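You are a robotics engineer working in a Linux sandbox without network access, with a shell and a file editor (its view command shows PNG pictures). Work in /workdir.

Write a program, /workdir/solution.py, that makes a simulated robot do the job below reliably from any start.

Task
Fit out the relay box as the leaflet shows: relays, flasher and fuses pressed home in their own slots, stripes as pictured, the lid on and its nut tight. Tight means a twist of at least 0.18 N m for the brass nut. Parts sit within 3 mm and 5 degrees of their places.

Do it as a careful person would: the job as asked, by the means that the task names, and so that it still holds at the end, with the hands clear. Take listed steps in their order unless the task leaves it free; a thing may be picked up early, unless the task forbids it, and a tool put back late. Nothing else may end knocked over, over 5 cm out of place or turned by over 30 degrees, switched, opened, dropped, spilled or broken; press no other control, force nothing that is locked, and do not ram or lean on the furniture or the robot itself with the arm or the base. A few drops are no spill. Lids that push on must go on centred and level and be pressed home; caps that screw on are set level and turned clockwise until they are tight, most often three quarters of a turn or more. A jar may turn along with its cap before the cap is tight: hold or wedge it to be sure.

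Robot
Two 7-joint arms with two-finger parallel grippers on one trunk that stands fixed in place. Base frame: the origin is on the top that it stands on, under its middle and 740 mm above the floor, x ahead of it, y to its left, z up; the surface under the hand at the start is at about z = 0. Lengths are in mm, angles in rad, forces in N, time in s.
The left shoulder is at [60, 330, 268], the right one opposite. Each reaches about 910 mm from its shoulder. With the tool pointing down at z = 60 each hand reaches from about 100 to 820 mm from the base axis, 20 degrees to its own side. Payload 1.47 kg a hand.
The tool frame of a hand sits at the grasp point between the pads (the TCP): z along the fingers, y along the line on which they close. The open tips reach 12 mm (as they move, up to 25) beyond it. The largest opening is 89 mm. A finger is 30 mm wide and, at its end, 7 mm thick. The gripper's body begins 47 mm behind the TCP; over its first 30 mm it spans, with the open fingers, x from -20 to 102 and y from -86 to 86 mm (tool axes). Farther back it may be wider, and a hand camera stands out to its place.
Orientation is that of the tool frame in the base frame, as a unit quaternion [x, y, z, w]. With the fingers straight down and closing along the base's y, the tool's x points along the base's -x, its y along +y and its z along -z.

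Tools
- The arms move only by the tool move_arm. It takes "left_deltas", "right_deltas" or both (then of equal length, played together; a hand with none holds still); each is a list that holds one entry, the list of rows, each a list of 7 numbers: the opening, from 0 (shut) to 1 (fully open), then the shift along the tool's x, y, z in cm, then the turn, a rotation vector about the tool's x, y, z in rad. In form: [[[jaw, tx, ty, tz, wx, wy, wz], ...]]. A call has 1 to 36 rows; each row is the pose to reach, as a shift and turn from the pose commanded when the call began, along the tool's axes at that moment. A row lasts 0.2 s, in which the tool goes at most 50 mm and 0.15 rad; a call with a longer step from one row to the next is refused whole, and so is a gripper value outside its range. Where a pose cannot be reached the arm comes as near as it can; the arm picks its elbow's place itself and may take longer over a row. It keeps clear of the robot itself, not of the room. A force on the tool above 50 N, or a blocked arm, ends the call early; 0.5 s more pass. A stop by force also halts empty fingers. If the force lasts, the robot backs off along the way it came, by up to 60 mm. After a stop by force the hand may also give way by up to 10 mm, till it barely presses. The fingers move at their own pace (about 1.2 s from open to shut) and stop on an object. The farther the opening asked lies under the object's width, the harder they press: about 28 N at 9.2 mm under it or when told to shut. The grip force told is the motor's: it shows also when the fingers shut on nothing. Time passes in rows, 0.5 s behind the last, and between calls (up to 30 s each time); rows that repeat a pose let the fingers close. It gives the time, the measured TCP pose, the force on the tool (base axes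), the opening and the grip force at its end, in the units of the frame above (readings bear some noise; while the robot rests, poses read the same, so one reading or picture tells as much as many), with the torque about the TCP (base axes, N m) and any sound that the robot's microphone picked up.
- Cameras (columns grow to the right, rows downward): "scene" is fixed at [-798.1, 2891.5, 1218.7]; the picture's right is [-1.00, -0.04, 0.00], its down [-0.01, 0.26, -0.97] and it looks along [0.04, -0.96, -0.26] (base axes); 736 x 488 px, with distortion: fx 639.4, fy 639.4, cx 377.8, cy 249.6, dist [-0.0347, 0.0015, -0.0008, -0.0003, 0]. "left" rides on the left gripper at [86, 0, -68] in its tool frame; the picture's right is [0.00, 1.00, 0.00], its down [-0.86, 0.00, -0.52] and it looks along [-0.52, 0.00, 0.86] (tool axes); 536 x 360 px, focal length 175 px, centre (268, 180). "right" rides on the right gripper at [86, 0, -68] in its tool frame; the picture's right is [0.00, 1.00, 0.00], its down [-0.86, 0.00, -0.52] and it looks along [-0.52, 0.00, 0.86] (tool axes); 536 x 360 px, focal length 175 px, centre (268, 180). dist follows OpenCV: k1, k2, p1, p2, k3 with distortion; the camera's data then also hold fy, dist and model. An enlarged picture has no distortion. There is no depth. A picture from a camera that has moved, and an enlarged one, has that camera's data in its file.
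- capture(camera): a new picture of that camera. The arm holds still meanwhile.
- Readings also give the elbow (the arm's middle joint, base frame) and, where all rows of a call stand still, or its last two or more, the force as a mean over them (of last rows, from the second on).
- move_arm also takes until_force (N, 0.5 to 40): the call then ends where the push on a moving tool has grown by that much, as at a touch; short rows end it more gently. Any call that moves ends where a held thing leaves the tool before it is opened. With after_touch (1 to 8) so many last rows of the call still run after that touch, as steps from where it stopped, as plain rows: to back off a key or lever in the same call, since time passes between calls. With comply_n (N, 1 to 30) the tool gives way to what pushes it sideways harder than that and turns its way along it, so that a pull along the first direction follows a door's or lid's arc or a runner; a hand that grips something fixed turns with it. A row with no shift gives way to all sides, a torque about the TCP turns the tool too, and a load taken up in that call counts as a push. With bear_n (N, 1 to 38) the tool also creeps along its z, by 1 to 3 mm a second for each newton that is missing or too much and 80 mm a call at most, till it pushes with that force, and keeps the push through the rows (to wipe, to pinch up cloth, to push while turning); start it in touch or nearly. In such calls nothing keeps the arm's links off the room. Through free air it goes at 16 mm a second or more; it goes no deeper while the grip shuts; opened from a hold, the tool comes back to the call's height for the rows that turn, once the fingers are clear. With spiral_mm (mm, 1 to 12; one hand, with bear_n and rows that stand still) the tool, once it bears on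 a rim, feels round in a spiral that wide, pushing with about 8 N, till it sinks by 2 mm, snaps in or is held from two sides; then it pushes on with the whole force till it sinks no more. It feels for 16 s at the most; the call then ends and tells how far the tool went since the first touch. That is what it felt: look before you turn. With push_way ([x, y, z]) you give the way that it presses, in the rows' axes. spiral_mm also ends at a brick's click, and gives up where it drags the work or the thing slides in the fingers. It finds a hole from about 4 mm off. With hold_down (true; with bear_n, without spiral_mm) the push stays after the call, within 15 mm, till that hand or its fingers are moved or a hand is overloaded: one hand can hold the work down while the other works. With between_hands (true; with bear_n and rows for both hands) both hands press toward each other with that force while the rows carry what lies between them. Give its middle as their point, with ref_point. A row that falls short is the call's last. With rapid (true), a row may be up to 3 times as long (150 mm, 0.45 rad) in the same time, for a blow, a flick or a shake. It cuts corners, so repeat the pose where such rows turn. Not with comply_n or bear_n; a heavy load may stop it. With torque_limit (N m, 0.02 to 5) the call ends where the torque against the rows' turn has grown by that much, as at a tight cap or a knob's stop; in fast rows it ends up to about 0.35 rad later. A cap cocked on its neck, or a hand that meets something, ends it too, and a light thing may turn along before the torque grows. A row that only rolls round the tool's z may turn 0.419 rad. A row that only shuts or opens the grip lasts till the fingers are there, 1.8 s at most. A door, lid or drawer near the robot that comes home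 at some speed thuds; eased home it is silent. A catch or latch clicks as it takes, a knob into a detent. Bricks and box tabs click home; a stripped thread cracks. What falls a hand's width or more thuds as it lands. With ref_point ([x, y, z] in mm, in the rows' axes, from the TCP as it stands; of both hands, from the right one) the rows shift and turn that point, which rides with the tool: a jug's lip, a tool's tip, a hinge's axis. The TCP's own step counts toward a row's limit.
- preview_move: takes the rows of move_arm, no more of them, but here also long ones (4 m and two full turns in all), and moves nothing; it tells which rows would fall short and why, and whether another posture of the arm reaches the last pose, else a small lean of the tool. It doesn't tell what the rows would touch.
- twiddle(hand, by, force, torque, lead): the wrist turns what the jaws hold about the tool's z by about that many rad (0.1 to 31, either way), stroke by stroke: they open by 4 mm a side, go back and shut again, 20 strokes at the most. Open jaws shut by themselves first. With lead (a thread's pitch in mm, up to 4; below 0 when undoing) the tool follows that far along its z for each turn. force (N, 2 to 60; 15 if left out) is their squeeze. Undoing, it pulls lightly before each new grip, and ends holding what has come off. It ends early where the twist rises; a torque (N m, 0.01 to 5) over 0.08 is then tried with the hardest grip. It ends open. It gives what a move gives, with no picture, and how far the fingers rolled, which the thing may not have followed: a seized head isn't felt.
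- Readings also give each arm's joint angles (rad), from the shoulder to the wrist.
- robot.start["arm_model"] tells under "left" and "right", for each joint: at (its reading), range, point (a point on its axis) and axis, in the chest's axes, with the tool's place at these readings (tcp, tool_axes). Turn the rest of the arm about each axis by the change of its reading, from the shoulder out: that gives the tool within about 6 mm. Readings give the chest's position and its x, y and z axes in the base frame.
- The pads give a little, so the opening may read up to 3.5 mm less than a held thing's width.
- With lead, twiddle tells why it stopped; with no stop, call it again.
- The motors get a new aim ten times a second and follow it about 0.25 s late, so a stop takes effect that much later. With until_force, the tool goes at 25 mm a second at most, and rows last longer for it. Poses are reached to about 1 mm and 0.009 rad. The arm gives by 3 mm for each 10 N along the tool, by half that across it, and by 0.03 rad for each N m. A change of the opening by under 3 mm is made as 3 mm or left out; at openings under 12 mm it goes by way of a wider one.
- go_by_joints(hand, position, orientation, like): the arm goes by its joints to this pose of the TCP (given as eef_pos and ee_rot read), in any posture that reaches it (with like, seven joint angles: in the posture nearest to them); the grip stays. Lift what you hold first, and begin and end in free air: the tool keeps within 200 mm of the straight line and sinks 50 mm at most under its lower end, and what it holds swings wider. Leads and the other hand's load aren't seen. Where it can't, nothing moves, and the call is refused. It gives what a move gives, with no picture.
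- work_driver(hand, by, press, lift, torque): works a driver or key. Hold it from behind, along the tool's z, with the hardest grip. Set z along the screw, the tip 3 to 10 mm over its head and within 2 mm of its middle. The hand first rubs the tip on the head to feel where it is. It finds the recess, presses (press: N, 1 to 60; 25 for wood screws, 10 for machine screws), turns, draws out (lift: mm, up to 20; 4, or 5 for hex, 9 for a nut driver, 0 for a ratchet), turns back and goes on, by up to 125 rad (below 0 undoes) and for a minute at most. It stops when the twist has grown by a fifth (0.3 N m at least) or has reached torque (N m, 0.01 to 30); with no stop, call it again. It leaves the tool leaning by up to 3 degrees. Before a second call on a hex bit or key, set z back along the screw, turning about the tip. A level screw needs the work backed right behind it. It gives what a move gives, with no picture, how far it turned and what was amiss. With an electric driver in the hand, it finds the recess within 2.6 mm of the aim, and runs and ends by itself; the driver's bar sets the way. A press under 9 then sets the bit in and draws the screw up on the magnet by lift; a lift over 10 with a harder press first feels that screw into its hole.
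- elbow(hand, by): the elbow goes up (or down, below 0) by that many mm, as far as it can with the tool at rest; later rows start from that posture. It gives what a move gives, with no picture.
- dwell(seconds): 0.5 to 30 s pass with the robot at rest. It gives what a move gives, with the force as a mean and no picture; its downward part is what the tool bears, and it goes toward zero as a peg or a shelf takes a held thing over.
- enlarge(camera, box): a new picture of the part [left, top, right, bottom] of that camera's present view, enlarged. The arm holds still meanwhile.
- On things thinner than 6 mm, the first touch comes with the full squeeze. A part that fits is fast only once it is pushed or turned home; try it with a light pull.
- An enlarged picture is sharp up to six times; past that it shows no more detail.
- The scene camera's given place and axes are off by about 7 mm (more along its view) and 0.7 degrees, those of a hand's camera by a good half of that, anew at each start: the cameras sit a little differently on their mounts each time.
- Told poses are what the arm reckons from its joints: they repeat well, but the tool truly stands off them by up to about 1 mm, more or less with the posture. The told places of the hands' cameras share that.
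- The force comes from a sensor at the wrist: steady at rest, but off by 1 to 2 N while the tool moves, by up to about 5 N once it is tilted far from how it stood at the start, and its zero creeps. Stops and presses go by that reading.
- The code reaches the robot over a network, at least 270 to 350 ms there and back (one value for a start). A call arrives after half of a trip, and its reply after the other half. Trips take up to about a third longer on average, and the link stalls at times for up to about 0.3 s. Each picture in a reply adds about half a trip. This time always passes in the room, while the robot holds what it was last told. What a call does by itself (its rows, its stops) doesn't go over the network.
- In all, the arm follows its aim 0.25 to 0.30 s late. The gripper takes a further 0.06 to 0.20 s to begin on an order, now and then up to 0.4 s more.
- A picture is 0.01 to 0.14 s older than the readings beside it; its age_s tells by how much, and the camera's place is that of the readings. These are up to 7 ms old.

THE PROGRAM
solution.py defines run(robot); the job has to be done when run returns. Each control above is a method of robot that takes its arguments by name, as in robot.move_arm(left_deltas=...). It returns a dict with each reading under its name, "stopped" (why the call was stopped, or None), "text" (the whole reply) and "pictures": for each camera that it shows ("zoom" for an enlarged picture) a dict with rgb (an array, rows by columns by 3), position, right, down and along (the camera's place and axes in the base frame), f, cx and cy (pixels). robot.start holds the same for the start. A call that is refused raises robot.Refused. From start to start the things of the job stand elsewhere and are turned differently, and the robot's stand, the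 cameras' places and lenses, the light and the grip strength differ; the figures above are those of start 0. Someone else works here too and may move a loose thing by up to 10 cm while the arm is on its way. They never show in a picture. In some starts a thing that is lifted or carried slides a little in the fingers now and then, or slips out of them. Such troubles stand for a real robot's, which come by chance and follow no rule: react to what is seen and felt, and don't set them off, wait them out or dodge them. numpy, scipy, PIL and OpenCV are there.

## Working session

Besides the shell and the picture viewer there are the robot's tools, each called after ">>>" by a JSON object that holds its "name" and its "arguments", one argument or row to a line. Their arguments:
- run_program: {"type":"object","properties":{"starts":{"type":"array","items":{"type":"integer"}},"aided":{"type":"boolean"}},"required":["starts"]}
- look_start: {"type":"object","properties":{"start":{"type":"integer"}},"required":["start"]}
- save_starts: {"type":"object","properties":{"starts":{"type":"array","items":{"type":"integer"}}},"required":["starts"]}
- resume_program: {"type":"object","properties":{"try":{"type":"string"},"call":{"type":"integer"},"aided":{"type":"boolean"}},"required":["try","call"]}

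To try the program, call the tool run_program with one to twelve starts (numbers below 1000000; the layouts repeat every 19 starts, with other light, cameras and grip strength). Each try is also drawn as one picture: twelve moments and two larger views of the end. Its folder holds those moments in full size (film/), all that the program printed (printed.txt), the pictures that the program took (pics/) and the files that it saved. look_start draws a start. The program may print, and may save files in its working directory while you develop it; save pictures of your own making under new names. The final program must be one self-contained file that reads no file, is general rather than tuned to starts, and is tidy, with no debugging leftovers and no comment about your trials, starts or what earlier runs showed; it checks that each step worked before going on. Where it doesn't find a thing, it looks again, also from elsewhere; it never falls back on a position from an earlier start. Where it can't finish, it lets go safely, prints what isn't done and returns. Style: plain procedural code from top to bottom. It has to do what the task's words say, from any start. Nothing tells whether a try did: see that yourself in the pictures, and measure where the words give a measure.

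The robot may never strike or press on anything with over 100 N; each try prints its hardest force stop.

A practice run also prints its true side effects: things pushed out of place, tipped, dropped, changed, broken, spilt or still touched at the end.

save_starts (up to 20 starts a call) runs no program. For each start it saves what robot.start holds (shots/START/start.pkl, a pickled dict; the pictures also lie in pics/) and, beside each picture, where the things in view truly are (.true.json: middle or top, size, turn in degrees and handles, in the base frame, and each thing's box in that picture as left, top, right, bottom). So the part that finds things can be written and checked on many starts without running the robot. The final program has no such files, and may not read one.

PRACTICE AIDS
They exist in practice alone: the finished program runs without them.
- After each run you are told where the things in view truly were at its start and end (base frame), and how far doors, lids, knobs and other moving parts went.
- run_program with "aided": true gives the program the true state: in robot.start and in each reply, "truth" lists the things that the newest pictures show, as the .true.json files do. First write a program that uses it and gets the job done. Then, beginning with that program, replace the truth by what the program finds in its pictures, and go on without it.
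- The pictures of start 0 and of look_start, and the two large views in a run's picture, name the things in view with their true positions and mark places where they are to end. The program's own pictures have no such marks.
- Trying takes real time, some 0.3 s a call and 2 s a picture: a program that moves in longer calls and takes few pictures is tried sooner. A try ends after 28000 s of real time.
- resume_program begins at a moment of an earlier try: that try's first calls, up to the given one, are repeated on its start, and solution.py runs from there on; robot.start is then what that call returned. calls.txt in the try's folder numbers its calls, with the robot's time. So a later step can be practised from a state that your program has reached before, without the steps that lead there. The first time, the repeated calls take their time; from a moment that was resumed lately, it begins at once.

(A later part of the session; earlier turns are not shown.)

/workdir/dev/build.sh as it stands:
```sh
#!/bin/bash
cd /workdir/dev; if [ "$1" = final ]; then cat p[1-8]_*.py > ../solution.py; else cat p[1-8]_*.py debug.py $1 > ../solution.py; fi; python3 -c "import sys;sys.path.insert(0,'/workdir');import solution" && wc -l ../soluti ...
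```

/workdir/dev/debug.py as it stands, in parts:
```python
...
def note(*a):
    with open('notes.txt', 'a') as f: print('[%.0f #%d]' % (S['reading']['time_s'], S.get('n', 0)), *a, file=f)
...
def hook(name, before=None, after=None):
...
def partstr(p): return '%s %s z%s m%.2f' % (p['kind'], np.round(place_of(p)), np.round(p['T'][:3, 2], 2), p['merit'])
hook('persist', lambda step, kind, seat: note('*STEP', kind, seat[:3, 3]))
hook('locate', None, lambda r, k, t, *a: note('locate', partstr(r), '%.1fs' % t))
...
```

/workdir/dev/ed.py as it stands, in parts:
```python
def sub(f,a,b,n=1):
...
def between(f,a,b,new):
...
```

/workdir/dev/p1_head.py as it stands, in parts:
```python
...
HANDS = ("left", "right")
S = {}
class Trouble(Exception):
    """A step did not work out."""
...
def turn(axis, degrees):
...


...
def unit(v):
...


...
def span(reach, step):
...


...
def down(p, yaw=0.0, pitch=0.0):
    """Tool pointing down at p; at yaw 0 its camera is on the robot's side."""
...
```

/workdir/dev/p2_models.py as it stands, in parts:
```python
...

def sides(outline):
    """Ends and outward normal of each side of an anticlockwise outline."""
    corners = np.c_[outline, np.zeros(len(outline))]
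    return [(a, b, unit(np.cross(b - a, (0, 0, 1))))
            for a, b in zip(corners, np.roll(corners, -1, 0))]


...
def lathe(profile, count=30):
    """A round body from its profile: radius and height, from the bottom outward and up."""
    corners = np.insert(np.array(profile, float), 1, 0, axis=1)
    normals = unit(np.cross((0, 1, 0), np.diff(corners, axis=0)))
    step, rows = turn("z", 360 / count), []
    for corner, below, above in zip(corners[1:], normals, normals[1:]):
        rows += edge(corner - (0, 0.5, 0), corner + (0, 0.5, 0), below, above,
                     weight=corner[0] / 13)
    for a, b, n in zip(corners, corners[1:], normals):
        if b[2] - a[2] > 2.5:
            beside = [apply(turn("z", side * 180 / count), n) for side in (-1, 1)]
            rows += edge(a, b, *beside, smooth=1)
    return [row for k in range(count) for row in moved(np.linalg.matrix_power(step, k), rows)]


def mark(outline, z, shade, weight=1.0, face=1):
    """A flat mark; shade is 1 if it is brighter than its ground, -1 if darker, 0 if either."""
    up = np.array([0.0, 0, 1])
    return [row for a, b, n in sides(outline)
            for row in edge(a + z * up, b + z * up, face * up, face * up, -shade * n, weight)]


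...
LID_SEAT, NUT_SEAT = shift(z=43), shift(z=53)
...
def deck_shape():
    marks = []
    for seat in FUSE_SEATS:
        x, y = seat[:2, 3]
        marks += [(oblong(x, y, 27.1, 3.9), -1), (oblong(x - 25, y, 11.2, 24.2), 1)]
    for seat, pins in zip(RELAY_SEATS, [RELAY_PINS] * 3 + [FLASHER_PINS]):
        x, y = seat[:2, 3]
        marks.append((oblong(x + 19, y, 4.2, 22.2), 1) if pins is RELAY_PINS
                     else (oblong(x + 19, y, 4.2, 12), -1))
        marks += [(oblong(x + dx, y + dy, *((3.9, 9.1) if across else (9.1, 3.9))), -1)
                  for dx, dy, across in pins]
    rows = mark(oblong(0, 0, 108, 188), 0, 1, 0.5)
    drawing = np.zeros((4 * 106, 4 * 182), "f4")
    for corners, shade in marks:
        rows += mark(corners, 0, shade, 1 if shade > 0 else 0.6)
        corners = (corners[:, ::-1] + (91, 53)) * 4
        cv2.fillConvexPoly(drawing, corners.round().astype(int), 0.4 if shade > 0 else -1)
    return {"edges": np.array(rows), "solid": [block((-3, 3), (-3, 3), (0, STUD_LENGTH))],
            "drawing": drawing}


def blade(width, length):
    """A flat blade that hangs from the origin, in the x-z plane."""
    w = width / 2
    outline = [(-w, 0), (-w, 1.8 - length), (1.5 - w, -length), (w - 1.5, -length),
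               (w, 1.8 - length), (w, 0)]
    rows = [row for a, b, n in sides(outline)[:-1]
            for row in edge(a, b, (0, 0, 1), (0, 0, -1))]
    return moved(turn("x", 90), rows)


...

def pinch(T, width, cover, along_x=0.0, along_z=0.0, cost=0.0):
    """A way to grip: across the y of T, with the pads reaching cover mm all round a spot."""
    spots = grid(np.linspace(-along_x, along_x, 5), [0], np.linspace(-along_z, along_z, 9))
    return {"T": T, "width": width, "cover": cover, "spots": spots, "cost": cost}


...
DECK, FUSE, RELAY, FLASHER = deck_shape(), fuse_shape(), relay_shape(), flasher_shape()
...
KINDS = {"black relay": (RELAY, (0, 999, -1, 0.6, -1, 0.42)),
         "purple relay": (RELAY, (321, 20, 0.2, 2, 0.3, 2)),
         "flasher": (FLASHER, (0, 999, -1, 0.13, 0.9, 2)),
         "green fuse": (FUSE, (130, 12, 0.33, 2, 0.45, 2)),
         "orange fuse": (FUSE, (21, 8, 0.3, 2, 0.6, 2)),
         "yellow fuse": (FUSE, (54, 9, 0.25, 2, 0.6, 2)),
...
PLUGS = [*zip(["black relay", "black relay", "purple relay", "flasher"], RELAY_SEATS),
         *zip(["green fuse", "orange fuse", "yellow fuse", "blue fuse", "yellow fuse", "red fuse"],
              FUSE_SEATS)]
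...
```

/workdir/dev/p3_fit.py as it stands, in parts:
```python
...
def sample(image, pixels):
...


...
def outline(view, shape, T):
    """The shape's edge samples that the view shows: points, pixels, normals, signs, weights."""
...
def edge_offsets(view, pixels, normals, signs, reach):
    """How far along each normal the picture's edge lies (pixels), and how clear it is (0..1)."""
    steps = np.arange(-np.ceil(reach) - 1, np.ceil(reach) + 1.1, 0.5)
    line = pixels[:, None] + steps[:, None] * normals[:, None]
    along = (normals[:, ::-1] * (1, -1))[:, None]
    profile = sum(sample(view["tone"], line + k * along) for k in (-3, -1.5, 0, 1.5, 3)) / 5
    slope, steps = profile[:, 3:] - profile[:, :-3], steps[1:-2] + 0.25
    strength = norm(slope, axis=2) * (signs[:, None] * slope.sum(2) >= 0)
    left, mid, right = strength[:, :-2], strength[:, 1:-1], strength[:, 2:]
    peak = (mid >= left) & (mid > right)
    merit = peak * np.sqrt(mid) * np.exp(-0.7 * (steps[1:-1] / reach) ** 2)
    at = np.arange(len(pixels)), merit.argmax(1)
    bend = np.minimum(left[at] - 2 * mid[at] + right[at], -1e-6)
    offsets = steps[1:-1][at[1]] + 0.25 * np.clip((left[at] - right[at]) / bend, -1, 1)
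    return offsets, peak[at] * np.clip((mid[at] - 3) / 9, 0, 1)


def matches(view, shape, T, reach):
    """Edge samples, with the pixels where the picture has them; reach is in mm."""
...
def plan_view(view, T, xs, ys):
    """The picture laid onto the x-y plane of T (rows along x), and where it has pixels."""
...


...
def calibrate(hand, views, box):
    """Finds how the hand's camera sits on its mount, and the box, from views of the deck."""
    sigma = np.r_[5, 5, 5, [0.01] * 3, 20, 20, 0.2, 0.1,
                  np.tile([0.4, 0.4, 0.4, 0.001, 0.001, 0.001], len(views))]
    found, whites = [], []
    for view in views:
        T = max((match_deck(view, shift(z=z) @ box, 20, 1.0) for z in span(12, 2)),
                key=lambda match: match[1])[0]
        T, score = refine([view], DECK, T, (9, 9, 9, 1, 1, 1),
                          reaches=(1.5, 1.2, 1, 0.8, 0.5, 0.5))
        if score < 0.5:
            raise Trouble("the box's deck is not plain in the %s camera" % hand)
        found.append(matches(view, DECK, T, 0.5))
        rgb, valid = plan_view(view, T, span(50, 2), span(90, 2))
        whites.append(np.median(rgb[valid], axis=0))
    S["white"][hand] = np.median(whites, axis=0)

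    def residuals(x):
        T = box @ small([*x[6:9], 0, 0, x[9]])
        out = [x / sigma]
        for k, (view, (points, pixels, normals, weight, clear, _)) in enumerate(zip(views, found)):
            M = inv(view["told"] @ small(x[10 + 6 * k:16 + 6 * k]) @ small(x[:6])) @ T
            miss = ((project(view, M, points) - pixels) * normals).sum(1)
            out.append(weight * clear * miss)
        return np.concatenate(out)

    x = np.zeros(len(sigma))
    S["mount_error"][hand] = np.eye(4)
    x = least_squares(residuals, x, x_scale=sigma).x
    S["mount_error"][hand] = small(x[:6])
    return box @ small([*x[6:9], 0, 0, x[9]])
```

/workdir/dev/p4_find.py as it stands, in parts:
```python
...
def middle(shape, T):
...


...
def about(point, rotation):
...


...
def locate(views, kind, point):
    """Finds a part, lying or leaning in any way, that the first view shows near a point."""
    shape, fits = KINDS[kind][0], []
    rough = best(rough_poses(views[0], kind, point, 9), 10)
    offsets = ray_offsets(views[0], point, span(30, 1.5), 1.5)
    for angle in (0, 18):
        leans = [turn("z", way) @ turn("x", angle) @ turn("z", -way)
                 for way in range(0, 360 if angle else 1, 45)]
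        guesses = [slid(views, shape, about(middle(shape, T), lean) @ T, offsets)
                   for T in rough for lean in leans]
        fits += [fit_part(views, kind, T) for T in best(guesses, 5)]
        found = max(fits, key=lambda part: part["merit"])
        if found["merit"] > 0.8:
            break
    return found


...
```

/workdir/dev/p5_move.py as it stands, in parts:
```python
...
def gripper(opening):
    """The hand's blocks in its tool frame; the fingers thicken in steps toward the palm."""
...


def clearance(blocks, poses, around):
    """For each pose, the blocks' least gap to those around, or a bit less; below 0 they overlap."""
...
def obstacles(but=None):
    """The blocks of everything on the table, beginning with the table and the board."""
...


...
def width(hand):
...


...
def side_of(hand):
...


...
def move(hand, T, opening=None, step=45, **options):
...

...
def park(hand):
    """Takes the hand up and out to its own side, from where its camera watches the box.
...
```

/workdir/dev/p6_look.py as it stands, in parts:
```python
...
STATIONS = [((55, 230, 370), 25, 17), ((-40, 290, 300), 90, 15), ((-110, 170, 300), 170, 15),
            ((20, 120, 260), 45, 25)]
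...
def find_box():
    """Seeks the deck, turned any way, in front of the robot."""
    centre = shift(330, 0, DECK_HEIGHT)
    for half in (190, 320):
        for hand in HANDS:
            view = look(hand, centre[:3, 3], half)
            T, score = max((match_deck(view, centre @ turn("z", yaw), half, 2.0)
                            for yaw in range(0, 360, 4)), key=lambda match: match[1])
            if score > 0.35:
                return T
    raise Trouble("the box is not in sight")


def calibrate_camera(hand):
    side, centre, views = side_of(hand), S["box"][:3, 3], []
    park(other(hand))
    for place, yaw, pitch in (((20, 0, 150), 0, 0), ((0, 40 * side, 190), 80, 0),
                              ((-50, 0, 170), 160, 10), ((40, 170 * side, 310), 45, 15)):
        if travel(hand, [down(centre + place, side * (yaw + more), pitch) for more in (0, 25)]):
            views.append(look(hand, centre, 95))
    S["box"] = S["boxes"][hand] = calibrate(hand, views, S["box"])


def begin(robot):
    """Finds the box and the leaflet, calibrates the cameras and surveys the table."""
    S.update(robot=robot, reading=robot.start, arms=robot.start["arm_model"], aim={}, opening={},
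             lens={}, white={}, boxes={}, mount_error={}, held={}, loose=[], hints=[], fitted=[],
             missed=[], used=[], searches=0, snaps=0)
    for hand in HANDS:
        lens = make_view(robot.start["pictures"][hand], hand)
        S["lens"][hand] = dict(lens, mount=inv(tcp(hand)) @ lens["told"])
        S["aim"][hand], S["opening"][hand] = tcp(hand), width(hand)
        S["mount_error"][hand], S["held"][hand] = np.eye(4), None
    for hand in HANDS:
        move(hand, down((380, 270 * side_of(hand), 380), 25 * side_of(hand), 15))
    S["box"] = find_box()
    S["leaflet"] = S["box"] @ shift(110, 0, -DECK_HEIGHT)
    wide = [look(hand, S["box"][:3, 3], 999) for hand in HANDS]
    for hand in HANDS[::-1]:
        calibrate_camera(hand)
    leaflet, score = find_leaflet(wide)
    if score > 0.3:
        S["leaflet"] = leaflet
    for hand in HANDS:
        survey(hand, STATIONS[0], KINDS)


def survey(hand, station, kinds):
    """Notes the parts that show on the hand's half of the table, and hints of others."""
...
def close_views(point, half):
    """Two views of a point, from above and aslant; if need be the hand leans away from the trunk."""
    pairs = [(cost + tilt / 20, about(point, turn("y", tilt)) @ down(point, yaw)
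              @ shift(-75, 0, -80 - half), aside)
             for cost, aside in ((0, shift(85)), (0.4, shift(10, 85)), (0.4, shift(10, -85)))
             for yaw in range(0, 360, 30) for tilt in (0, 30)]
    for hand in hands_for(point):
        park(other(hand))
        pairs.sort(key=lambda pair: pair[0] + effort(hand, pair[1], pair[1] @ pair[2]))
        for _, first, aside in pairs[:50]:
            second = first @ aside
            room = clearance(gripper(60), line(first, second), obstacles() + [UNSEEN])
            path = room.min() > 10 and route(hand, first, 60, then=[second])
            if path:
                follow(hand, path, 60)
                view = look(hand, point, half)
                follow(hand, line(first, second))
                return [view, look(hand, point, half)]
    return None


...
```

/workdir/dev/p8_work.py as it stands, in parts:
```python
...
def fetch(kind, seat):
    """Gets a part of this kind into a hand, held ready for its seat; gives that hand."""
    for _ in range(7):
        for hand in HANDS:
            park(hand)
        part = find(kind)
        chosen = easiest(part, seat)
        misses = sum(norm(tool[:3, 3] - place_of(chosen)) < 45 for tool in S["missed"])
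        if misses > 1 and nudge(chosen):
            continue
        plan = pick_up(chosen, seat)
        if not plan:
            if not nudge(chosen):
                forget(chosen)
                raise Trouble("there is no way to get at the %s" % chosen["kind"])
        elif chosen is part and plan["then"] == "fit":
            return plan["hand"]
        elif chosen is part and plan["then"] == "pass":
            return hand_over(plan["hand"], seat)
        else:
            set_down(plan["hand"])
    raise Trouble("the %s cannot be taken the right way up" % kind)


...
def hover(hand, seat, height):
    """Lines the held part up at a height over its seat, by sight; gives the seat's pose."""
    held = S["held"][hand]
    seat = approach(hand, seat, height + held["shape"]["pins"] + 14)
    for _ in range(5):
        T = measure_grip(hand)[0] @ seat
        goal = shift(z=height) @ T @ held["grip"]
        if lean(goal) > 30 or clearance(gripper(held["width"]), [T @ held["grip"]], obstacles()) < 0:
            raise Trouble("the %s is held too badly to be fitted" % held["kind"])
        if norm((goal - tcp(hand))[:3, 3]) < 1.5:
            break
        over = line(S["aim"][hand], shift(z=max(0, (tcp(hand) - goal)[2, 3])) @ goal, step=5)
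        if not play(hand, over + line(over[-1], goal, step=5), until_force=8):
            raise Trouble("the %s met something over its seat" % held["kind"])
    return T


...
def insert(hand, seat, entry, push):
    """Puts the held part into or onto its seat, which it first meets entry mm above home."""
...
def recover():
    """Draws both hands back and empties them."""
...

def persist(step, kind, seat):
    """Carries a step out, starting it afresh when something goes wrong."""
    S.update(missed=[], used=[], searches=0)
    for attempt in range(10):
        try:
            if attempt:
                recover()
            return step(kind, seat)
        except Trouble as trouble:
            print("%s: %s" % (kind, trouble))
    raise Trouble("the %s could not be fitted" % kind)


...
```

```bash
cd /workdir; python3 - <<'E'
exec(open('dev/ed.py').read())
# ---- names that shadow functions
sub('p2_models.py','''def sides(outline):
    """Ends and outward normal of each side of an anticlockwise outline."""
    corners = np.c_[outline, np.zeros(len(outline))]
    return [(a, b, unit(np.cross(b - a, (0, 0, 1))))
            for a, b in zip(corners, np.roll(corners, -1, 0))]
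''','''def sides(polygon):
    """Ends and outward normal of each side of an anticlockwise polygon."""
    points = np.c_[polygon, np.zeros(len(polygon))]
    return [(a, b, unit(np.cross(b - a, (0, 0, 1))))
            for a, b in zip(points, np.roll(points, -1, 0))]
''')
sub('p2_models.py','''    corners = np.insert(np.array(profile, float), 1, 0, axis=1)
    normals = unit(np.cross((0, 1, 0), np.diff(corners, axis=0)))
    step, rows = turn("z", 360 / count), []
    for corner, below, above in zip(corners[1:], normals, normals[1:]):''','''    points = np.insert(np.array(profile, float), 1, 0, axis=1)
    normals = unit(np.cross((0, 1, 0), np.diff(points, axis=0)))
    step, rows = turn("z", 360 / count), []
    for corner, below, above in zip(points[1:], normals, normals[1:]):''')
sub('p2_models.py','zip(corners, corners[1:], normals)','zip(points, points[1:], normals)')
sub('p2_models.py','def mark(outline, z','def mark(polygon, z')
sub('p2_models.py','for a, b, n in sides(outline)\n','for a, b, n in sides(polygon)\n')
sub('p2_models.py','''    for corners, shade in marks:
        rows += mark(corners, 0, shade, 1 if shade > 0 else 0.6)
        corners = (corners[:, ::-1] + (91, 53)) * 4
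        cv2.fillConvexPoly(drawing, corners.round()''','''    for polygon, shade in marks:
        rows += mark(polygon, 0, shade, 1 if shade > 0 else 0.6)
        pixels = (polygon[:, ::-1] + (91, 53)) * 4
        cv2.fillConvexPoly(drawing, pixels.round()''')
sub('p2_models.py','''    outline = [(-w, 0)''','''    polygon = [(-w, 0)''')
sub('p2_models.py','for a, b, n in sides(outline)[:-1]','for a, b, _ in sides(polygon)[:-1]')
sub('p2_models.py','def pinch(T,','def make_pinch(T,')
s=open('dev/p2_models.py').read()
import re
s=re.sub(r'(?<![a-z_])pinch\(','make_pinch(',s); open('dev/p2_models.py','w').write(s)
sub('p2_models.py','''               [make_pinch(centre @ turn("z", angle), 2 * half, 5, 8, 8) for angle in (0, 90)])''','''               [make_pinch(centre @ turn("z", angle), 2 * half, 5, 8, 8) for angle in (0, 90)])''')
sub('p3_fit.py','''    line = pixels[:, None] + steps[:, None] * normals[:, None]''','''    across = pixels[:, None] + steps[:, None] * normals[:, None]''')
sub('p3_fit.py','sample(view["tone"], line + k * along)','sample(view["tone"], across + k * along)')
sub('p4_find.py','''        leans = [turn''','''        tilts = [turn''')
sub('p4_find.py','''about(middle(shape, T), lean) @ T, offsets)
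                   for T in rough for lean in leans]''','''about(middle(shape, T), tilt) @ T, offsets)
                   for T in rough for tilt in tilts]''')
# width() -> jaw_width()
for f in ('p5_move.py','p6_look.py','p7_plan.py','p8_work.py','debug.py'):
    s=open('dev/'+f).read(); s=re.sub(r'(?<![a-z_"\'])width\(','jaw_gap(',s); open('dev/'+f,'w').write(s)
sub('p6_look.py','"""Two views of a point, from above and aslant; if need be the hand leans away from the trunk."""','"""Two views of a point, from above and aslant; if need be the hand leans off the trunk."""')
sub('p8_work.py','''        if lean(goal) > 30 or clearance(gripper(held["width"]), [T @ held["grip"]], obstacles()) < 0:''','''        room = clearance(gripper(held["width"]), [T @ held["grip"]], obstacles())[0]
        if lean(goal) > 30 or room < 0:''')
# ---- calibration keeps the views that show the deck well
sub('p3_fit.py','''    sigma = np.r_[5, 5, 5, [0.01] * 3, 20, 20, 0.2, 0.1,
                  np.tile([0.4, 0.4, 0.4, 0.001, 0.001, 0.001], len(views))]
    found, whites = [], []
''','''    found, whites = [], []
''')
sub('p3_fit.py','''        if score < 0.5:
            raise Trouble("the box's deck is not plain in the %s camera" % hand)
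        found.append(matches(view, DECK, T, 0.5))
        rgb, valid = plan_view(view, T, span(50, 2), span(90, 2))
        whites.append(np.median(rgb[valid], axis=0))
    S["white"][hand] = np.median(whites, axis=0)
''','''        if score > 0.5:
            found.append((view, matches(view, DECK, T, 0.5)))
            rgb, valid = plan_view(view, T, span(50, 2), span(90, 2))
            whites.append(np.median(rgb[valid], axis=0))
    if len(found) < 3:
        raise Trouble("the box's deck is not plain in the %s camera" % hand)
    S["white"][hand] = np.median(whites, axis=0)
    sigma = np.r_[5, 5, 5, [0.01] * 3, 20, 20, 0.2, 0.1,
                  np.tile([0.4, 0.4, 0.4, 0.001, 0.001, 0.001], len(found))]
''')
sub('p3_fit.py','enumerate(zip(views, found)):','enumerate(found):')
sub('p3_fit.py','''    x = np.zeros(len(sigma))
    S["mount_error"][hand] = np.eye(4)
    x = least_squares(residuals, x, x_scale=sigma).x
''','''    x = least_squares(residuals, np.zeros(len(sigma)), x_scale=sigma).x
''')
sub('p6_look.py','''    for half in (190, 320):
        for hand in HANDS:
            view =''','''    for x, half in ((380, 190), (380, 320), (300, 320)):
        for hand in HANDS:
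            move(hand, down((x, 270 * side_of(hand), 380), 25 * side_of(hand), 15))
        for hand in HANDS:
            view =''')
sub('p6_look.py','''    for hand in HANDS:
        move(hand, down((380, 270 * side_of(hand), 380), 25 * side_of(hand), 15))
    S["box"] = find_box()
    S["leaflet"]''','''    S["box"] = find_box()
    # Until the leaflet is measured, all room behind the board counts as taken by it.
    S["leaflet"]''')
sub('p6_look.py','''        calibrate_camera(hand)
    leaflet,''','''        persist("calibrating", calibrate_camera, hand)
    leaflet,''')
sub('p6_look.py','''        survey(hand, STATIONS[0], KINDS)
''','''        persist("surveying", survey, hand, STATIONS[0], KINDS)
''')
between('p8_work.py','def persist(step, kind, seat):',None,'''def persist(name, step, *arguments):
    """Carries a step out, starting it afresh when something goes wrong."""
    S.update(missed=[], used=[], searches=0)
    for attempt in range(10):
        try:
            if attempt:
                recover()
            return step(*arguments)
        except Trouble as trouble:
            print("While %s, %s." % (name, trouble))
    raise Trouble("%s went wrong every time" % name)


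def run(robot):
    steps = [(fit_plug, kind, seat) for kind, seat in PLUGS]
    steps += [(fit_lid, "lid", LID_SEAT), (fit_nut, "nut", NUT_SEAT)]
    try:
        begin(robot)
        while steps:
            step, kind, seat = steps[0]
            persist("fitting the " + kind, step, kind, seat)
            steps.pop(0)
    except Trouble as trouble:
        print("Stopped, as %s. Not done: %s." % (trouble, ", ".join(step[1] for step in steps)))
    try:
        if S["boxes"]:
            persist("clearing the hands", clear_hands)
    except Trouble as trouble:
        print("The hands are not clear, as %s." % trouble)
    if not steps:
        print("The relay box is fitted out.")
''')
sub('p8_work.py','''def persist(name''','''def clear_hands():
    recover()
    for hand in HANDS:
        park(hand)


def persist(name''')
sub('debug.py',"hook('persist', lambda step, kind, seat: note('*STEP', kind, seat[:3, 3]))","hook('persist', lambda name, step, *a: note('*STEP', name))")
E
grep -n 'make_pinch' dev/p2_models.py | cut -c1-140; dev/build.sh; awk 'length>100{print FILENAME": "FNR": "length}' dev/p[1-8]_*.py; grep -n 'width(' dev/*.py | cut -c1-100
```

```text
126:def make_pinch(T, width, cover, along_x=0.0, along_z=0.0, cost=0.0):
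133:    return [make_pinch(shift(z=z) @ turn("z", angle), width, cover, 0, along_z)
156:            "pinches": [make_pinch(shift(z=10.8), 8.7, 4, 10, 6.5),
157:                        make_pinch(shift(z=10.8) @ turn("z", 90), 29.2, 3.3, 0.8, 7.3),
158:                        make_pinch(shift(z=4.45) @ LYING, 34.3, 2.8),
159:                        make_pinch(shift(z=-6.5) @ turn("z", 90), 24.4, 2.8, 0, 1.5, cost=2)],
168:               [make_pinch(centre @ turn("z", angle), 2 * half, 5, 8, 8) for angle in (0, 90)])
198:            + [make_pinch(shift(z=7.5) @ LYING, 15, 4, 3, 3, cost=2)],
1939 ../solution.py
dev/e3.py:4:    S['aim'] = {h: tcp(h) for h in HANDS}; S['opening'] = {h: width(h) for h in HANDS}
dev/e3.py:16:    view['hide'] = [b for h in HANDS for b in placed(tcp(h), gripper(width(h))[:-4])]
dev/e3.py:150:                r = call('twiddle', hand=hand, by=20, force=20, torque=.25, lead=1.0);
dev/e_common.py:4:    S['aim'] = {h: tcp(h) for h in HANDS}; S['opening'] = {h: width(h) for h in HA
dev/e_common.py:16:    view['hide'] = [b for h in HANDS for b in placed(tcp(h), gripper(width(h))[:-
dev/mock.py:39:    for h in HANDS: S['aim'][h],S['opening'][h]=tcp(h),width(h)
dev/mock2.py:39:    for h in HANDS: S['aim'][h],S['opening'][h]=tcp(h),width(h)
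dev/x1.py:9:        S["aim"][hand], S["opening"][hand] = tcp(hand), width(hand)
dev/x4.py:8:        S["aim"][hand], S["opening"][hand] = tcp(hand), width(hand)
```

>>> {"name": "run_program", "arguments": {
  "starts": [35,36,37,38,39,48],
  "aided": true
}}

```text
start 35: the program ran to its end; ended at 1543 s after 818 calls; force stops 0; side effects: none; picture: runs/023_start35/film.png
truly, at the start (base frame, mm): clear lid middle [249.0, -324.0, 43.0], turned 178.0 degrees; blade fuse middle [282.0, 264.0, 17.0], turned -146.0 degrees; blade fuse middle [237.0, 280.0, 35.0], turned -90.0 degrees; blade fuse middle [426.0, 245.0, 17.0], turned -88.0 degrees; blade fuse middle [313.0, 316.0, 17.0], turned 81.0 degrees; blade fuse middle [419.0, 329.0, 13.0], turned 90.0 degrees; blade fuse middle [442.0, 177.0, 17.0], turned 1.0 degrees; lamp relay middle [362.0, 275.0, 38.0], turned -90.0 degrees; lamp relay middle [362.0, 107.0, 38.0], turned 0.0 degrees; horn relay middle [362.0, 219.0, 38.0], turned -180.0 degrees; flasher can middle [362.0, 163.0, 41.0], turned -90.0 degrees; brass nut middle [226.0, -2.0, 20.0], turned 115.0 degrees; relay box middle [347.0, -50.0, 69.0], turned -90.0 degrees; wiring leaflet middle [581.0, -42.0, 133.0], turned -90.0 degrees; wiring board middle [312.0, -50.0, 15.0], turned -90.0 degrees; ignition coil box middle [302.0, 425.0, 28.0], turned -84.0 degrees
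truly, at the end (base frame, mm): clear lid middle [349.0, -49.0, 80.0], turned -90.0 degrees; blade fuse middle [326.0, 22.0, 63.0], turned 90.0 degrees; blade fuse middle [326.0, -7.0, 63.0], turned -90.0 degrees; blade fuse middle [326.0, -36.0, 63.0], turned 90.0 degrees; blade fuse middle [326.0, -65.0, 63.0], turned -90.0 degrees; blade fuse middle [326.0, -94.0, 63.0], turned 90.0 degrees; blade fuse middle [326.0, -123.0, 63.0], turned 90.0 degrees; lamp relay middle [377.0, 19.0, 66.0], turned -90.0 degrees; lamp relay middle [377.0, -27.0, 66.0], turned -91.0 degrees; horn relay middle [377.0, -73.0, 66.0], turned -90.0 degrees; flasher can middle [377.0, -119.0, 69.0], turned -91.0 degrees; brass nut middle [348.0, -50.0, 118.0], turned 111.0 degrees; red tape gun middle [315.0, -525.0, 29.0], turned 0.0 degrees; ignition coil box middle [302.0, 425.0, 28.0], turned -84.0 degrees; brake cylinder middle [202.0, 420.0, 23.0], turned -102.0 degrees
The relay box is fitted out.

start 36: the program ran to its end; ended at 947 s after 482 calls; force stops 0; side effects: none; picture: runs/023_start36/film.png
truly, at the start (base frame, mm): clear lid middle [360.0, -251.0, 43.0], turned 5.0 degrees; blade fuse middle [358.0, 431.0, 10.0], turned 70.0 degrees; blade fuse middle [263.0, 341.0, 17.0], turned 0.0 degrees; blade fuse middle [228.0, 366.0, 17.0], turned -64.0 degrees; blade fuse middle [187.0, 344.0, 35.0], turned -90.0 degrees; blade fuse middle [247.0, 272.0, 17.0], turned 13.0 degrees; blade fuse middle [196.0, 133.0, 17.0], turned -15.0 degrees; lamp relay middle [312.0, 375.0, 38.0], turned -90.0 degrees; lamp relay middle [312.0, 207.0, 38.0], turned 0.0 degrees; horn relay middle [312.0, 319.0, 38.0], turned 180.0 degrees; flasher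 can middle [312.0, 263.0, 41.0], turned -90.0 degrees; wiring leaflet middle [522.0, 50.0, 133.0], turned -90.0 degrees; ignition coil box middle [252.0, 525.0, 28.0], turned -84.0 degrees; relay box middle [297.0, 50.0, 69.0], turned -90.0 degrees; wiring board middle [262.0, 50.0, 15.0], turned -90.0 degrees; brake cylinder middle [152.0, 520.0, 23.0], turned -102.0 degrees
truly, at the end (base frame, mm): clear lid middle [360.0, -251.0, 43.0], turned 5.0 degrees; blade fuse middle [218.0, -125.0, 17.0], turned -2.0 degrees; blade fuse middle [263.0, 341.0, 17.0], turned -1.0 degrees; blade fuse middle [228.0, 365.0, 17.0], turned -65.0 degrees; blade fuse middle [187.0, 344.0, 35.0], turned -90.0 degrees; blade fuse middle [247.0, 272.0, 17.0], turned 13.0 degrees; blade fuse middle [196.0, 132.0, 17.0], turned -16.0 degrees; lamp relay middle [326.0, 119.0, 66.0], turned -90.0 degrees; lamp relay middle [326.0, 73.0, 66.0], turned -90.0 degrees; horn relay middle [327.0, 27.0, 66.0], turned -90.0 degrees; flasher can middle [326.0, -19.0, 69.0], turned -90.0 degrees; brass nut middle [131.0, -221.0, 20.0], turned 166.0 degrees; ignition coil box middle [252.0, 525.0, 28.0], turned -84.0 degrees; red tape gun middle [265.0, -425.0, 29.0], turned 0.0 degrees; brake cylinder middle [152.0, 520.0, 23.0], turned -102.0 degrees
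While fitting the green fuse, the hands cannot pass the green fuse.
While fitting the green fuse, the hands cannot pass the green fuse.
While fitting the green fuse, the hands cannot pass the green fuse.
While fitting the green fuse, the hands cannot pass the green fuse.
While fitting the green fuse, the hands cannot pass the green fuse.
While fitting the green fuse, the hands cannot pass the green fuse.
While fitting the green fuse, the hands cannot pass the green fuse.
While fitting the green fuse, the hands cannot pass the green fuse.
While fitting the green fuse, the hands cannot pass the green fuse.
While fitting the green fuse, the hands cannot pass the green fuse.
Stopped, as fitting the green fuse went wrong every time. Not done: green fuse, orange fuse, yellow fuse, blue fuse, yellow fuse, red fuse, lid, nut.

start 37: the program ran to its end; ended at 1582 s after 856 calls; force stops 0; side effects: none; picture: runs/023_start37/film.png
truly, at the start (base frame, mm): clear lid middle [270.0, -344.0, 43.0], turned -17.0 degrees; blade fuse middle [237.0, 172.0, 35.0], turned -90.0 degrees; blade fuse middle [466.0, 271.0, 5.0], turned -38.0 degrees; blade fuse middle [306.0, 275.0, 17.0], turned 109.0 degrees; blade fuse middle [437.0, 185.0, 17.0], turned 26.0 degrees; blade fuse middle [239.0, 52.0, 17.0], turned 11.0 degrees; blade fuse middle [301.0, 205.0, 17.0], turned 33.0 degrees; lamp relay middle [362.0, 275.0, 38.0], turned -90.0 degrees; lamp relay middle [362.0, 107.0, 38.0], turned 0.0 degrees; horn relay middle [362.0, 219.0, 38.0], turned -180.0 degrees; flasher can middle [362.0, 163.0, 41.0], turned -90.0 degrees; brass nut middle [220.0, -205.0, 20.0], turned -150.0 degrees; relay box middle [347.0, -50.0, 69.0], turned -90.0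 degrees; wiring leaflet middle [574.0, -67.0, 133.0], turned -88.0 degrees; wiring board middle [312.0, -50.0, 15.0], turned -90.0 degrees; ignition coil box middle [302.0, 425.0, 28.0], turned -84.0 degrees
truly, at the end (base frame, mm): clear lid middle [349.0, -49.0, 80.0], turned 90.0 degrees; blade fuse middle [326.0, 23.0, 63.0], turned -90.0 degrees; blade fuse middle [326.0, -6.0, 63.0], turned -90.0 degrees; blade fuse middle [326.0, -35.0, 63.0], turned 90.0 degrees; blade fuse middle [326.0, -64.0, 63.0], turned 90.0 degrees; blade fuse middle [326.0, -93.0, 63.0], turned 90.0 degrees; blade fuse middle [326.0, -122.0, 63.0], turned 90.0 degrees; lamp relay middle [377.0, 19.0, 66.0], turned -90.0 degrees; lamp relay middle [377.0, -27.0, 66.0], turned -90.0 degrees; horn relay middle [377.0, -73.0, 66.0], turned -90.0 degrees; flasher can middle [377.0, -119.0, 69.0], turned -90.0 degrees; brass nut middle [348.0, -50.0, 118.0], turned -168.0 degrees; red tape gun middle [315.0, -525.0, 29.0], turned 0.0 degrees; ignition coil box middle [302.0, 425.0, 28.0], turned -84.0 degrees; brake cylinder middle [202.0, 420.0, 23.0], turned -102.0 degrees
While fitting the orange fuse, the fingers missed the orange fuse.
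The relay box is fitted out.

start 38: the program ran to its end; ended at 1547 s after 850 calls; force stops 0; side effects: none; picture: runs/023_start38/film.png
truly, at the start (base frame, mm): clear lid middle [357.0, -295.0, 43.0], turned -86.0 degrees; blade fuse middle [307.0, 266.0, 17.0], turned 77.0 degrees; blade fuse middle [314.0, 324.0, 17.0], turned 77.0 degrees; blade fuse middle [237.0, 100.0, 35.0], turned -90.0 degrees; blade fuse middle [426.0, 304.0, 17.0], turned -108.0 degrees; blade fuse middle [236.0, -12.0, 17.0], turned -70.0 degrees; blade fuse middle [300.0, 198.0, 17.0], turned -81.0 degrees; lamp relay middle [362.0, 275.0, 38.0], turned -90.0 degrees; lamp relay middle [362.0, 107.0, 38.0], turned 0.0 degrees; horn relay middle [362.0, 219.0, 38.0], turned -180.0 degrees; flasher can middle [362.0, 163.0, 41.0], turned -90.0 degrees; brass nut middle [201.0, -338.0, 20.0], turned 150.0 degrees; relay box middle [347.0, -50.0, 69.0], turned -90.0 degrees; wiring leaflet middle [580.0, -15.0, 133.0], turned -92.0 degrees; wiring board middle [312.0, -50.0, 15.0], turned -90.0 degrees; ignition coil box middle [302.0, 425.0, 28.0], turned -84.0 degrees
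truly, at the end (base frame, mm): clear lid middle [349.0, -49.0, 80.0], turned -90.0 degrees; blade fuse middle [326.0, 22.0, 63.0], turned 90.0 degrees; blade fuse middle [326.0, -7.0, 63.0], turned -90.0 degrees; blade fuse middle [326.0, -94.0, 63.0], turned -90.0 degrees; blade fuse middle [326.0, -65.0, 63.0], turned 90.0 degrees; blade fuse middle [326.0, -36.0, 63.0], turned 90.0 degrees; blade fuse middle [326.0, -123.0, 63.0], turned 90.0 degrees; lamp relay middle [377.0, 19.0, 66.0], turned -90.0 degrees; lamp relay middle [377.0, -27.0, 66.0], turned -90.0 degrees; horn relay middle [377.0, -73.0, 66.0], turned -90.0 degrees; flasher can middle [377.0, -119.0, 69.0], turned -90.0 degrees; brass nut middle [348.0, -50.0, 119.0], turned 167.0 degrees; red tape gun middle [315.0, -525.0, 29.0], turned 0.0 degrees; ignition coil box middle [302.0, 425.0, 28.0], turned -84.0 degrees; brake cylinder middle [202.0, 420.0, 23.0], turned -102.0 degrees
While fitting the orange fuse, the fingers missed the orange fuse.
The relay box is fitted out.

start 39: the program ran to its end; ended at 614 s after 353 calls; force stops 15, the hardest at 56 N; side effects: rb fuse0 is still touched; picture: runs/023_start39/film.png
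truly, at the start (base frame, mm): clear lid middle [293.0, -279.0, 43.0], turned 29.0 degrees; blade fuse middle [251.0, 33.0, 17.0], turned -2.0 degrees; blade fuse middle [308.0, 200.0, 17.0], turned -35.0 degrees; blade fuse middle [317.0, 304.0, 17.0], turned 14.0 degrees; blade fuse middle [442.0, 286.0, 17.0], turned 9.0 degrees; blade fuse middle [406.0, 291.0, 17.0], turned -160.0 degrees; blade fuse middle [410.0, 239.0, 17.0], turned -44.0 degrees; lamp relay middle [362.0, 275.0, 38.0], turned -90.0 degrees; lamp relay middle [362.0, 107.0, 38.0], turned 0.0 degrees; horn relay middle [362.0, 219.0, 38.0], turned -180.0 degrees; flasher can middle [362.0, 163.0, 41.0], turned -90.0 degrees; brass nut middle [208.0, -62.0, 20.0], turned -97.0 degrees; relay box middle [347.0, -50.0, 69.0], turned -90.0 degrees; wiring leaflet middle [567.0, -31.0, 133.0], turned -90.0 degrees; wiring board middle [312.0, -50.0, 15.0], turned -90.0 degrees; ignition coil box middle [302.0, 425.0, 28.0], turned -84.0 degrees
truly, at the end (base frame, mm): clear lid middle [294.0, -280.0, 43.0], turned 29.0 degrees; blade fuse middle [294.0, -261.0, 79.0], turned 122.0 degrees; blade fuse middle [309.0, 199.0, 17.0], turned -37.0 degrees; blade fuse middle [317.0, 303.0, 17.0], turned 12.0 degrees; blade fuse middle [443.0, 285.0, 17.0], turned 8.0 degrees; blade fuse middle [407.0, 290.0, 17.0], turned -155.0 degrees; blade fuse middle [411.0, 238.0, 17.0], turned -46.0 degrees; lamp relay middle [377.0, 18.0, 66.0], turned -90.0 degrees; lamp relay middle [377.0, -28.0, 66.0], turned -91.0 degrees; horn relay middle [377.0, -74.0, 66.0], turned -90.0 degrees; flasher can middle [376.0, -120.0, 69.0], turned -92.0 degrees; brass nut middle [208.0, -63.0, 20.0], turned -97.0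 degrees; relay box middle [347.0, -51.0, 69.0], turned -90.0 degrees; wiring board middle [312.0, -51.0, 15.0], turned -90.0 degrees; red tape gun middle [315.0, -525.0, 29.0], turned 0.0 degrees; wiring leaflet middle [567.0, -31.0, 133.0], turned -90.0 degrees
While fitting the green fuse, the left hand did not get where it was sent.
While fitting the green fuse, the left hand did not get where it was sent.
While fitting the green fuse, the left hand did not get where it was sent.
While fitting the green fuse, the left hand did not get where it was sent.
While fitting the green fuse, the left hand did not get where it was sent.
While fitting the green fuse, the left hand did not get where it was sent.
While fitting the green fuse, the left hand did not get where it was sent.
While fitting the green fuse, the left hand did not get where it was sent.
While fitting the green fuse, the left hand did not get where it was sent.
While fitting the green fuse, the left hand did not get where it was sent.
Stopped, as fitting the green fuse went wrong every time. Not done: green fuse, orange fuse, yellow fuse, blue fuse, yellow fuse, red fuse, lid, nut.
While clearing the hands, the left hand did not get where it was sent.
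While clearing the hands, the left hand did not get where it was sent.
While clearing the hands, the left hand did not get where it was sent.
While clearing the hands, the left hand did not get where it was sent.
While clearing the hands, the left hand did not get where it was sent.
While clearing the hands, the left hand did not get where it was sent.
While clearing the hands, the left hand did not get where it was sent.
While clearing the hands, the left hand did not get where it was sent.
While clearing the hands, the left hand did not get where it was sent.
While clearing the hands, the left hand did not get where it was sent.
The hands are not clear, as clearing the hands went wrong every time.

start 48: the program ran to its end; ended at 2129 s after 1051 calls; force stops 0; side effects: none; picture: runs/023_start48/film.png
truly, at the start (base frame, mm): clear lid middle [294.0, -192.0, 43.0], turned 97.0 degrees; blade fuse middle [402.0, 412.0, 14.0], turned 0.0 degrees; blade fuse middle [270.0, 272.0, 17.0], turned 60.0 degrees; blade fuse middle [355.0, 295.0, 17.0], turned 58.0 degrees; blade fuse middle [239.0, 406.0, 17.0], turned -34.0 degrees; blade fuse middle [252.0, 319.0, 17.0], turned -44.0 degrees; blade fuse middle [406.0, 303.0, 14.0], turned -14.0 degrees; lamp relay middle [312.0, 375.0, 38.0], turned -90.0 degrees; lamp relay middle [312.0, 207.0, 38.0], turned 0.0 degrees; horn relay middle [312.0, 319.0, 38.0], turned -180.0 degrees; flasher can middle [312.0, 263.0, 41.0], turned -90.0 degrees; wiring leaflet middle [516.0, 19.0, 133.0], turned -90.0 degrees; relay box middle [297.0, 50.0, 69.0], turned -90.0 degrees; disc sander plug middle [750.0, 192.0, 200.0], turned 180.0 degrees; wiring board middle [262.0, 50.0, 15.0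], turned -90.0 degrees; cordless polisher middle [850.0, -51.0, 294.0], turned -180.0 degrees
truly, at the end (base frame, mm): clear lid middle [299.0, 51.0, 80.0], turned 90.0 degrees; blade fuse middle [276.0, 123.0, 63.0], turned -90.0 degrees; blade fuse middle [276.0, 94.0, 63.0], turned 90.0 degrees; blade fuse middle [276.0, 7.0, 63.0], turned 90.0 degrees; blade fuse middle [276.0, 36.0, 63.0], turned 90.0 degrees; blade fuse middle [276.0, 65.0, 63.0], turned 90.0 degrees; blade fuse middle [276.0, -22.0, 63.0], turned 90.0 degrees; lamp relay middle [327.0, 120.0, 66.0], turned -89.0 degrees; lamp relay middle [327.0, 73.0, 66.0], turned -90.0 degrees; horn relay middle [327.0, 27.0, 66.0], turned -90.0 degrees; flasher can middle [327.0, -19.0, 69.0], turned -90.0 degrees; brass nut middle [298.0, 50.0, 119.0], turned 40.0 degrees; ignition coil box middle [252.0, 525.0, 28.0], turned -84.0 degrees; red tape gun middle [265.0, -425.0, 29.0], turned 0.0 degrees; brake cylinder middle [152.0, 520.0, 23.0], turned -102.0 degrees
The relay box is fitted out.
```

```bash
cd /workdir; n=$(grep -n 'STEP fitting the green' runs/023_start39/notes.txt | cut -d: -f1); sed -n "$n,+60p" runs/023_start39/notes.txt | sed -e 's/  */ /g' | cut -c1-330
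```

```text
[474 #265] *STEP fitting the green fuse
[480 #267] mv18 l [320.4 519.6 338.1] l0 c-150 F [-0.1, 0.6, -0.1] w 14.9 g 0.0 q 0.1 -0.6 -0.5 2.2 -0.3 1.5 0.2 
[482 #268] go_by_joints l [320.4 520.4 339.8] l0 c-150 F [-0.1, 0.4, -0.1] w 14.9 g 0.0 q -0.4 -0.5 -0.2 2.2 -0.1 1.5 -0.0 {'hand': 'left', 'position': [320.0, 520.0, 340.0], 'like': [-0.35, -0.55, -0.15, 2.2, -0.1, 1.5, 0.0], 'orientation': [0.9659258262890682, 0.2588190451025208, -5.914589856893349e-17, 1.5848095757158828e-17]
[486 #270] mv11 l [214.4 96.5 174.8] l0 c120 F [-0.1, 0.5, 0.0] w 60.1 g 0.0 q 0.5 -0.7 0.5 2.7 0.3 1.1 -0.4 
[486 #271] pic 55 l close_views
[488 #272] mv2 l [260.7 22.4 174.7] l0 c120 F [-0.2, 0.2, -0.1] w 60.1 g 0.1 q 0.4 -0.3 0.6 2.5 0.2 1.0 -0.3 
[488 #273] pic 56 l close_views
[488 #273] locate green fuse [245. 33. 16.] z[-1. 0.09 0. ] m0.82 0.8s
[488 #273] locate green fuse [245. 33. 16.] z[-1. 0.09 0. ] m0.82 0.5s
[488 #273] locate nut [298. 19. 70.] z[-1. 0.01 -0. ] m0.34 1.6s
[488 #273] locate nut [304. 21. 54.] z[-0.98 0. -0.22] m0.26 1.3s
[488 #273] locate nut [255. 99. 15.] z[ 1. -0. 0.01] m0.22 1.1s
[488 #273] locate nut [298. 4. 65.] z[ 1. 0.02 -0. ] m0.44 1.3s
[488 #273] locate nut [257. 121. 40.] z[ 0.98 -0. -0.2 ] m0.30 1.0s
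[488 #273] *examine green fuse [254. 32. 22.] -> green fuse [245. 33. 16.] z[-1. 0.09 0. ] m0.82 8.1s
[500 #275] mv10 l [247. 34.1 92.9] l0 c175 F [-0.1, 0.8, -0.1] w 38.1 g 0.1 q 0.1 -0.2 0.9 2.6 0.3 0.7 0.7 
[500 #276] pic 57 l pick_up
[506 #277] mv20 l [247. 34. 38.2] l0 c175 F [-0.2, 0.6, -0.1] w 38.1 g 0.2 q 0.0 0.0 1.0 2.7 -0.0 0.4 1.0 {'until_force': 6}
[507 #278] mv1 l [247.1 33.7 38.3] l0 c175 F [0.1, 0.4, 0.0] w 29.1 g 28.4 q 0.0 0.0 1.0 2.7 -0.0 0.4 1.0 
[508 #279] mv3 l [247.4 34. 59. ] l0 c175 F [0.0, 0.6, -0.3] w 29.1 g 27.3 q 0.1 -0.1 1.0 2.7 0.2 0.5 0.8 
[510 #280] mv1 l [247.3 34.2 89.1] l0 c175 F [0.1, 0.4, -0.2] w 29.1 g 27.6 q 0.1 -0.2 0.9 2.6 0.3 0.7 0.7 
[510 #280] *picked green fuse l lay cost 3.5 w29 gap4.5 [246.9 33.2 38.2] l0 c175
[514 #282] mv13 l [ 290.4 -258.3 99. ] l1 c150 F [-1.7, 8.1, 23.7] w 29.1 g 28.0 q 0.7 0.8 0.8 1.4 -0.6 1.1 1.0 
[515 #283] mv1 l [ 290.4 -258.4 99. ] l1 c150 F [-1.4, 15.9, 46.4] w 29.1 g 27.4 q 0.6 0.8 0.8 1.4 -0.6 1.1 1.0 
[515 #283] *TROUBLE in set_down the left hand did not get where it was sent
[516 #284] mv4 l [ 287.9 -252.5 102.2] l1 c150 F [-0.1, 0.2, 0.0] w 29.1 g 27.8 q 0.6 0.8 0.8 1.4 -0.6 1.1 1.0 
[519 #286] mv6 l [ 288.9 -256.1 99.1] l0 c150 F [-0.8, 1.1, 1.6] w 29.1 g 28.0 q 0.7 0.8 0.8 1.4 -0.6 1.1 1.0 stops so far: 1, the hardest at 50 N stopped in row 6 (left hand): the force on the tool passed its limit at 50 N (the readings are from after the stop); the commanded pose is now the measured one
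[519 #286] *TROUBLE in set_down the left hand did not get where it was sent
[521 #287] mv4 l [ 289.4 -255.8 133.9] l0 c150 F [-0.3, 0.5, -0.7] w 29.1 g 28.0 q 0.7 0.8 0.8 1.4 -0.6 1.2 1.0 stops so far: 1, the hardest at 50 N
[523 #289] mv6 l [ 289.8 -256.9 99. ] l0 c150 F [-2.8, 13.6, 26.0] w 29.1 g 27.9 q 0.7 0.8 0.8 1.4 -0.6 1.1 1.0 stops so far: 1, the hardest at 50 N
[525 #290] mv1 l [ 288.9 -256.7 99.3] l1 c150 F [-0.3, 0.6, 0.3] w 29.1 g 27.9 q 0.7 0.8 0.7 1.5 -0.6 1.1 1.0 stops so far: 2, the hardest at 55 N stopped in row 1 (left hand): the force on the tool passed its limit at 55 N (the readings are from after the stop); the commanded pose is now the measured one
[525 #290] *TROUBLE in set_down the left hand did not get where it was sent
[526 #291] mv4 l [ 289.5 -257. 134.1] l1 c150 F [0.0, 0.5, -0.2] w 29.1 g 27.9 q 0.7 0.8 0.8 1.4 -0.6 1.2 1.0 stops so far: 2, the hardest at 55 N
[529 #293] mv6 l [ 289.2 -254.4 99.4] l0 c150 F [-1.1, 1.1, 2.0] w 29.1 g 27.5 q 0.7 0.8 0.7 1.4 -0.6 1.1 1.0 stops so far: 3, the hardest at 55 N stopped in row 6 (left hand): the force on the tool passed its limit at 50 N (the readings are from after the stop); the commanded pose is now the measured one
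[529 #293] *TROUBLE in set_down the left hand did not get where it was sent
[531 #294] mv4 l [ 290. -254.3 134.4] l0 c150 F [-0.1, 0.3, 0.0] w 29.1 g 28.1 q 0.7 0.8 0.7 1.4 -0.5 1.2 1.0 stops so far: 3, the hardest at 55 N
[534 #296] mv6 l [ 290.9 -257.7 99.1] l1 c150 F [-2.2, 9.6, 24.1] w 29.1 g 27.8 q 0.7 0.8 0.7 1.5 -0.6 1.1 1.0 stops so far: 3, the hardest at 55 N
[535 #297] mv1 l [ 291.1 -257.8 99.3] l1 c150 F [0.2, 0.2, 0.0] w 29.1 g 27.6 q 0.7 0.8 0.7 1.4 -0.6 1.1 1.0 stops so far: 4, the hardest at 55 N stopped in row 1 (left hand): the force on the tool passed its limit at 52 N (the readings are from after the stop); the commanded pose is now the measured one
[535 #297] *TROUBLE in set_down the left hand did not get where it was sent
[537 #298] mv4 l [ 289.9 -257.8 133.8] l1 c150 F [-0.2, 0.5, -0.4] w 29.1 g 27.8 q 0.7 0.8 0.7 1.4 -0.5 1.2 1.0 stops so far: 4, the hardest at 55 N
[539 #300] mv6 l [ 290.5 -255.1 99.5] l0 c150 F [-0.5, 1.1, 1.9] w 29.1 g 28.3 q 0.7 0.8 0.7 1.4 -0.5 1.1 1.0 stops so far: 5, the hardest at 55 N stopped in row 6 (left hand): the force on the tool passed its limit at 50 N (the readings are from after the stop); the commanded pose is now the measured one
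[539 #300] *TROUBLE in set_down the left hand did not get where it was sent
[541 #301] mv4 l [ 290.4 -254.7 133.2] l0 c150 F [-0.2, 0.5, -0.4] w 29.1 g 27.6 q 0.7 0.8 0.7 1.4 -0.5 1.2 1.0 stops so far: 5, the hardest at 55 N
[544 #303] mv6 l [ 289.7 -257.8 98.9] l1 c150 F [-3.0, 10.4, 23.0] w 29.1 g 28.2 q 0.7 0.8 0.7 1.4 -0.5 1.1 1.0 stops so far: 5, the hardest at 55 N
[545 #304] mv1 l [ 289.6 -257.7 98.8] l1 c150 F [-5.3, 18.9, 45.5] w 29.1 g 28.4 q 0.7 0.8 0.7 1.5 -0.5 1.1 1.0 stops so far: 5, the hardest at 55 N
[545 #304] *TROUBLE in set_down the left hand did not get where it was sent
[546 #305] mv4 l [ 288.9 -254.6 103.8] l0 c150 F [-0.1, 0.4, -0.2] w 29.1 g 28.3 q 0.7 0.8 0.7 1.5 -0.5 1.1 1.0 stops so far: 5, the hardest at 55 N
[549 #307] mv6 l [ 288.2 -255. 99.3] l0 c150 F [-1.1, 0.5, 1.2] w 29.1 g 28.3 q 0.7 0.8 0.7 1.5 -0.5 1.1 1.0 stops so far: 6, the hardest at 55 N stopped in row 6 (left hand): the force on the tool passed its limit at 50 N (the readings are from after the stop); the commanded pose is now the measured one
[549 #307] *TROUBLE in set_down the left hand did not get where it was sent
[551 #308] mv4 l [ 289.5 -254.7 134.6] l1 c150 F [-0.2, 0.5, -0.4] w 29.1 g 27.7 q 0.7 0.7 0.7 1.4 -0.5 1.2 1.0 stops so far: 6, the hardest at 55 N
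[554 #310] mv6 l [ 289.7 -257.7 99.2] l0 c150 F [-2.8, 11.5, 25.3] w 29.1 g 27.3 q 0.7 0.8 0.7 1.4 -0.5 1.1 1.0 stops so far: 6, the hardest at 55 N
[555 #311] mv1 l [ 289.1 -257.1 99. ] l1 c150 F [0.0, 0.6, 0.3] w 29.1 g 28.1 q 0.7 0.8 0.7 1.5 -0.5 1.1 1.0 stops so far: 7, the hardest at 55 N stopped in row 1 (left hand): the force on the tool passed its limit at 55 N (the readings are from after the stop); the commanded pose is now the measured one
[555 #311] *TROUBLE in set_down the left hand did not get where it was sent
[556 #312] mv4 l [ 289.3 -257.3 133.9] l1 c150 F [-0.1, 0.4, -0.2] w 29.1 g 27.9 q 0.7 0.7 0.7 1.4 -0.5 1.1 0.9 stops so far: 7, the hardest at 55 N
[559 #314] mv6 l [ 290.3 -258.1 99.1] l1 c150 F [-2.1, 9.7, 23.8] w 29.1 g 28.1 q 0.7 0.8 0.6 1.5 -0.5 1.1 1.0 stops so far: 7, the hardest at 55 N
[560 #315] mv1 l [ 290.3 -258.2 99. ] l1 c150 F [-3.8, 16.4, 45.3] w 29.1 g 28.1 q 0.7 0.8 0.6 1.5 -0.5 1.1 1.0 stops so far: 7, the hardest at 55 N
[560 #315] *TROUBLE in set_down the left hand did not get where it was sent
[560 #315] *TROUBLE in persist fitting the green fuse went wrong every time
[560 #315] *STEP clearing the hands
[562 #316] mv4 l [ 287.8 -253.5 102.1] l1 c150 F [0.0, 0.4, -0.4] w 29.1 g 28.2 q 0.7 0.8 0.7 1.4 -0.5 1.1 1.0 stops so far: 7, the hardest at 55 N
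[565 #318] mv6 l [ 289.5 -258. 99.2] l1 c150 F [-3.1, 10.7, 23.5] w 29.1 g 28.2 q 0.7 0.8 0.7 1.5 -0.5 1.1 1.0 stops so far: 7, the hardest at 55 N
```

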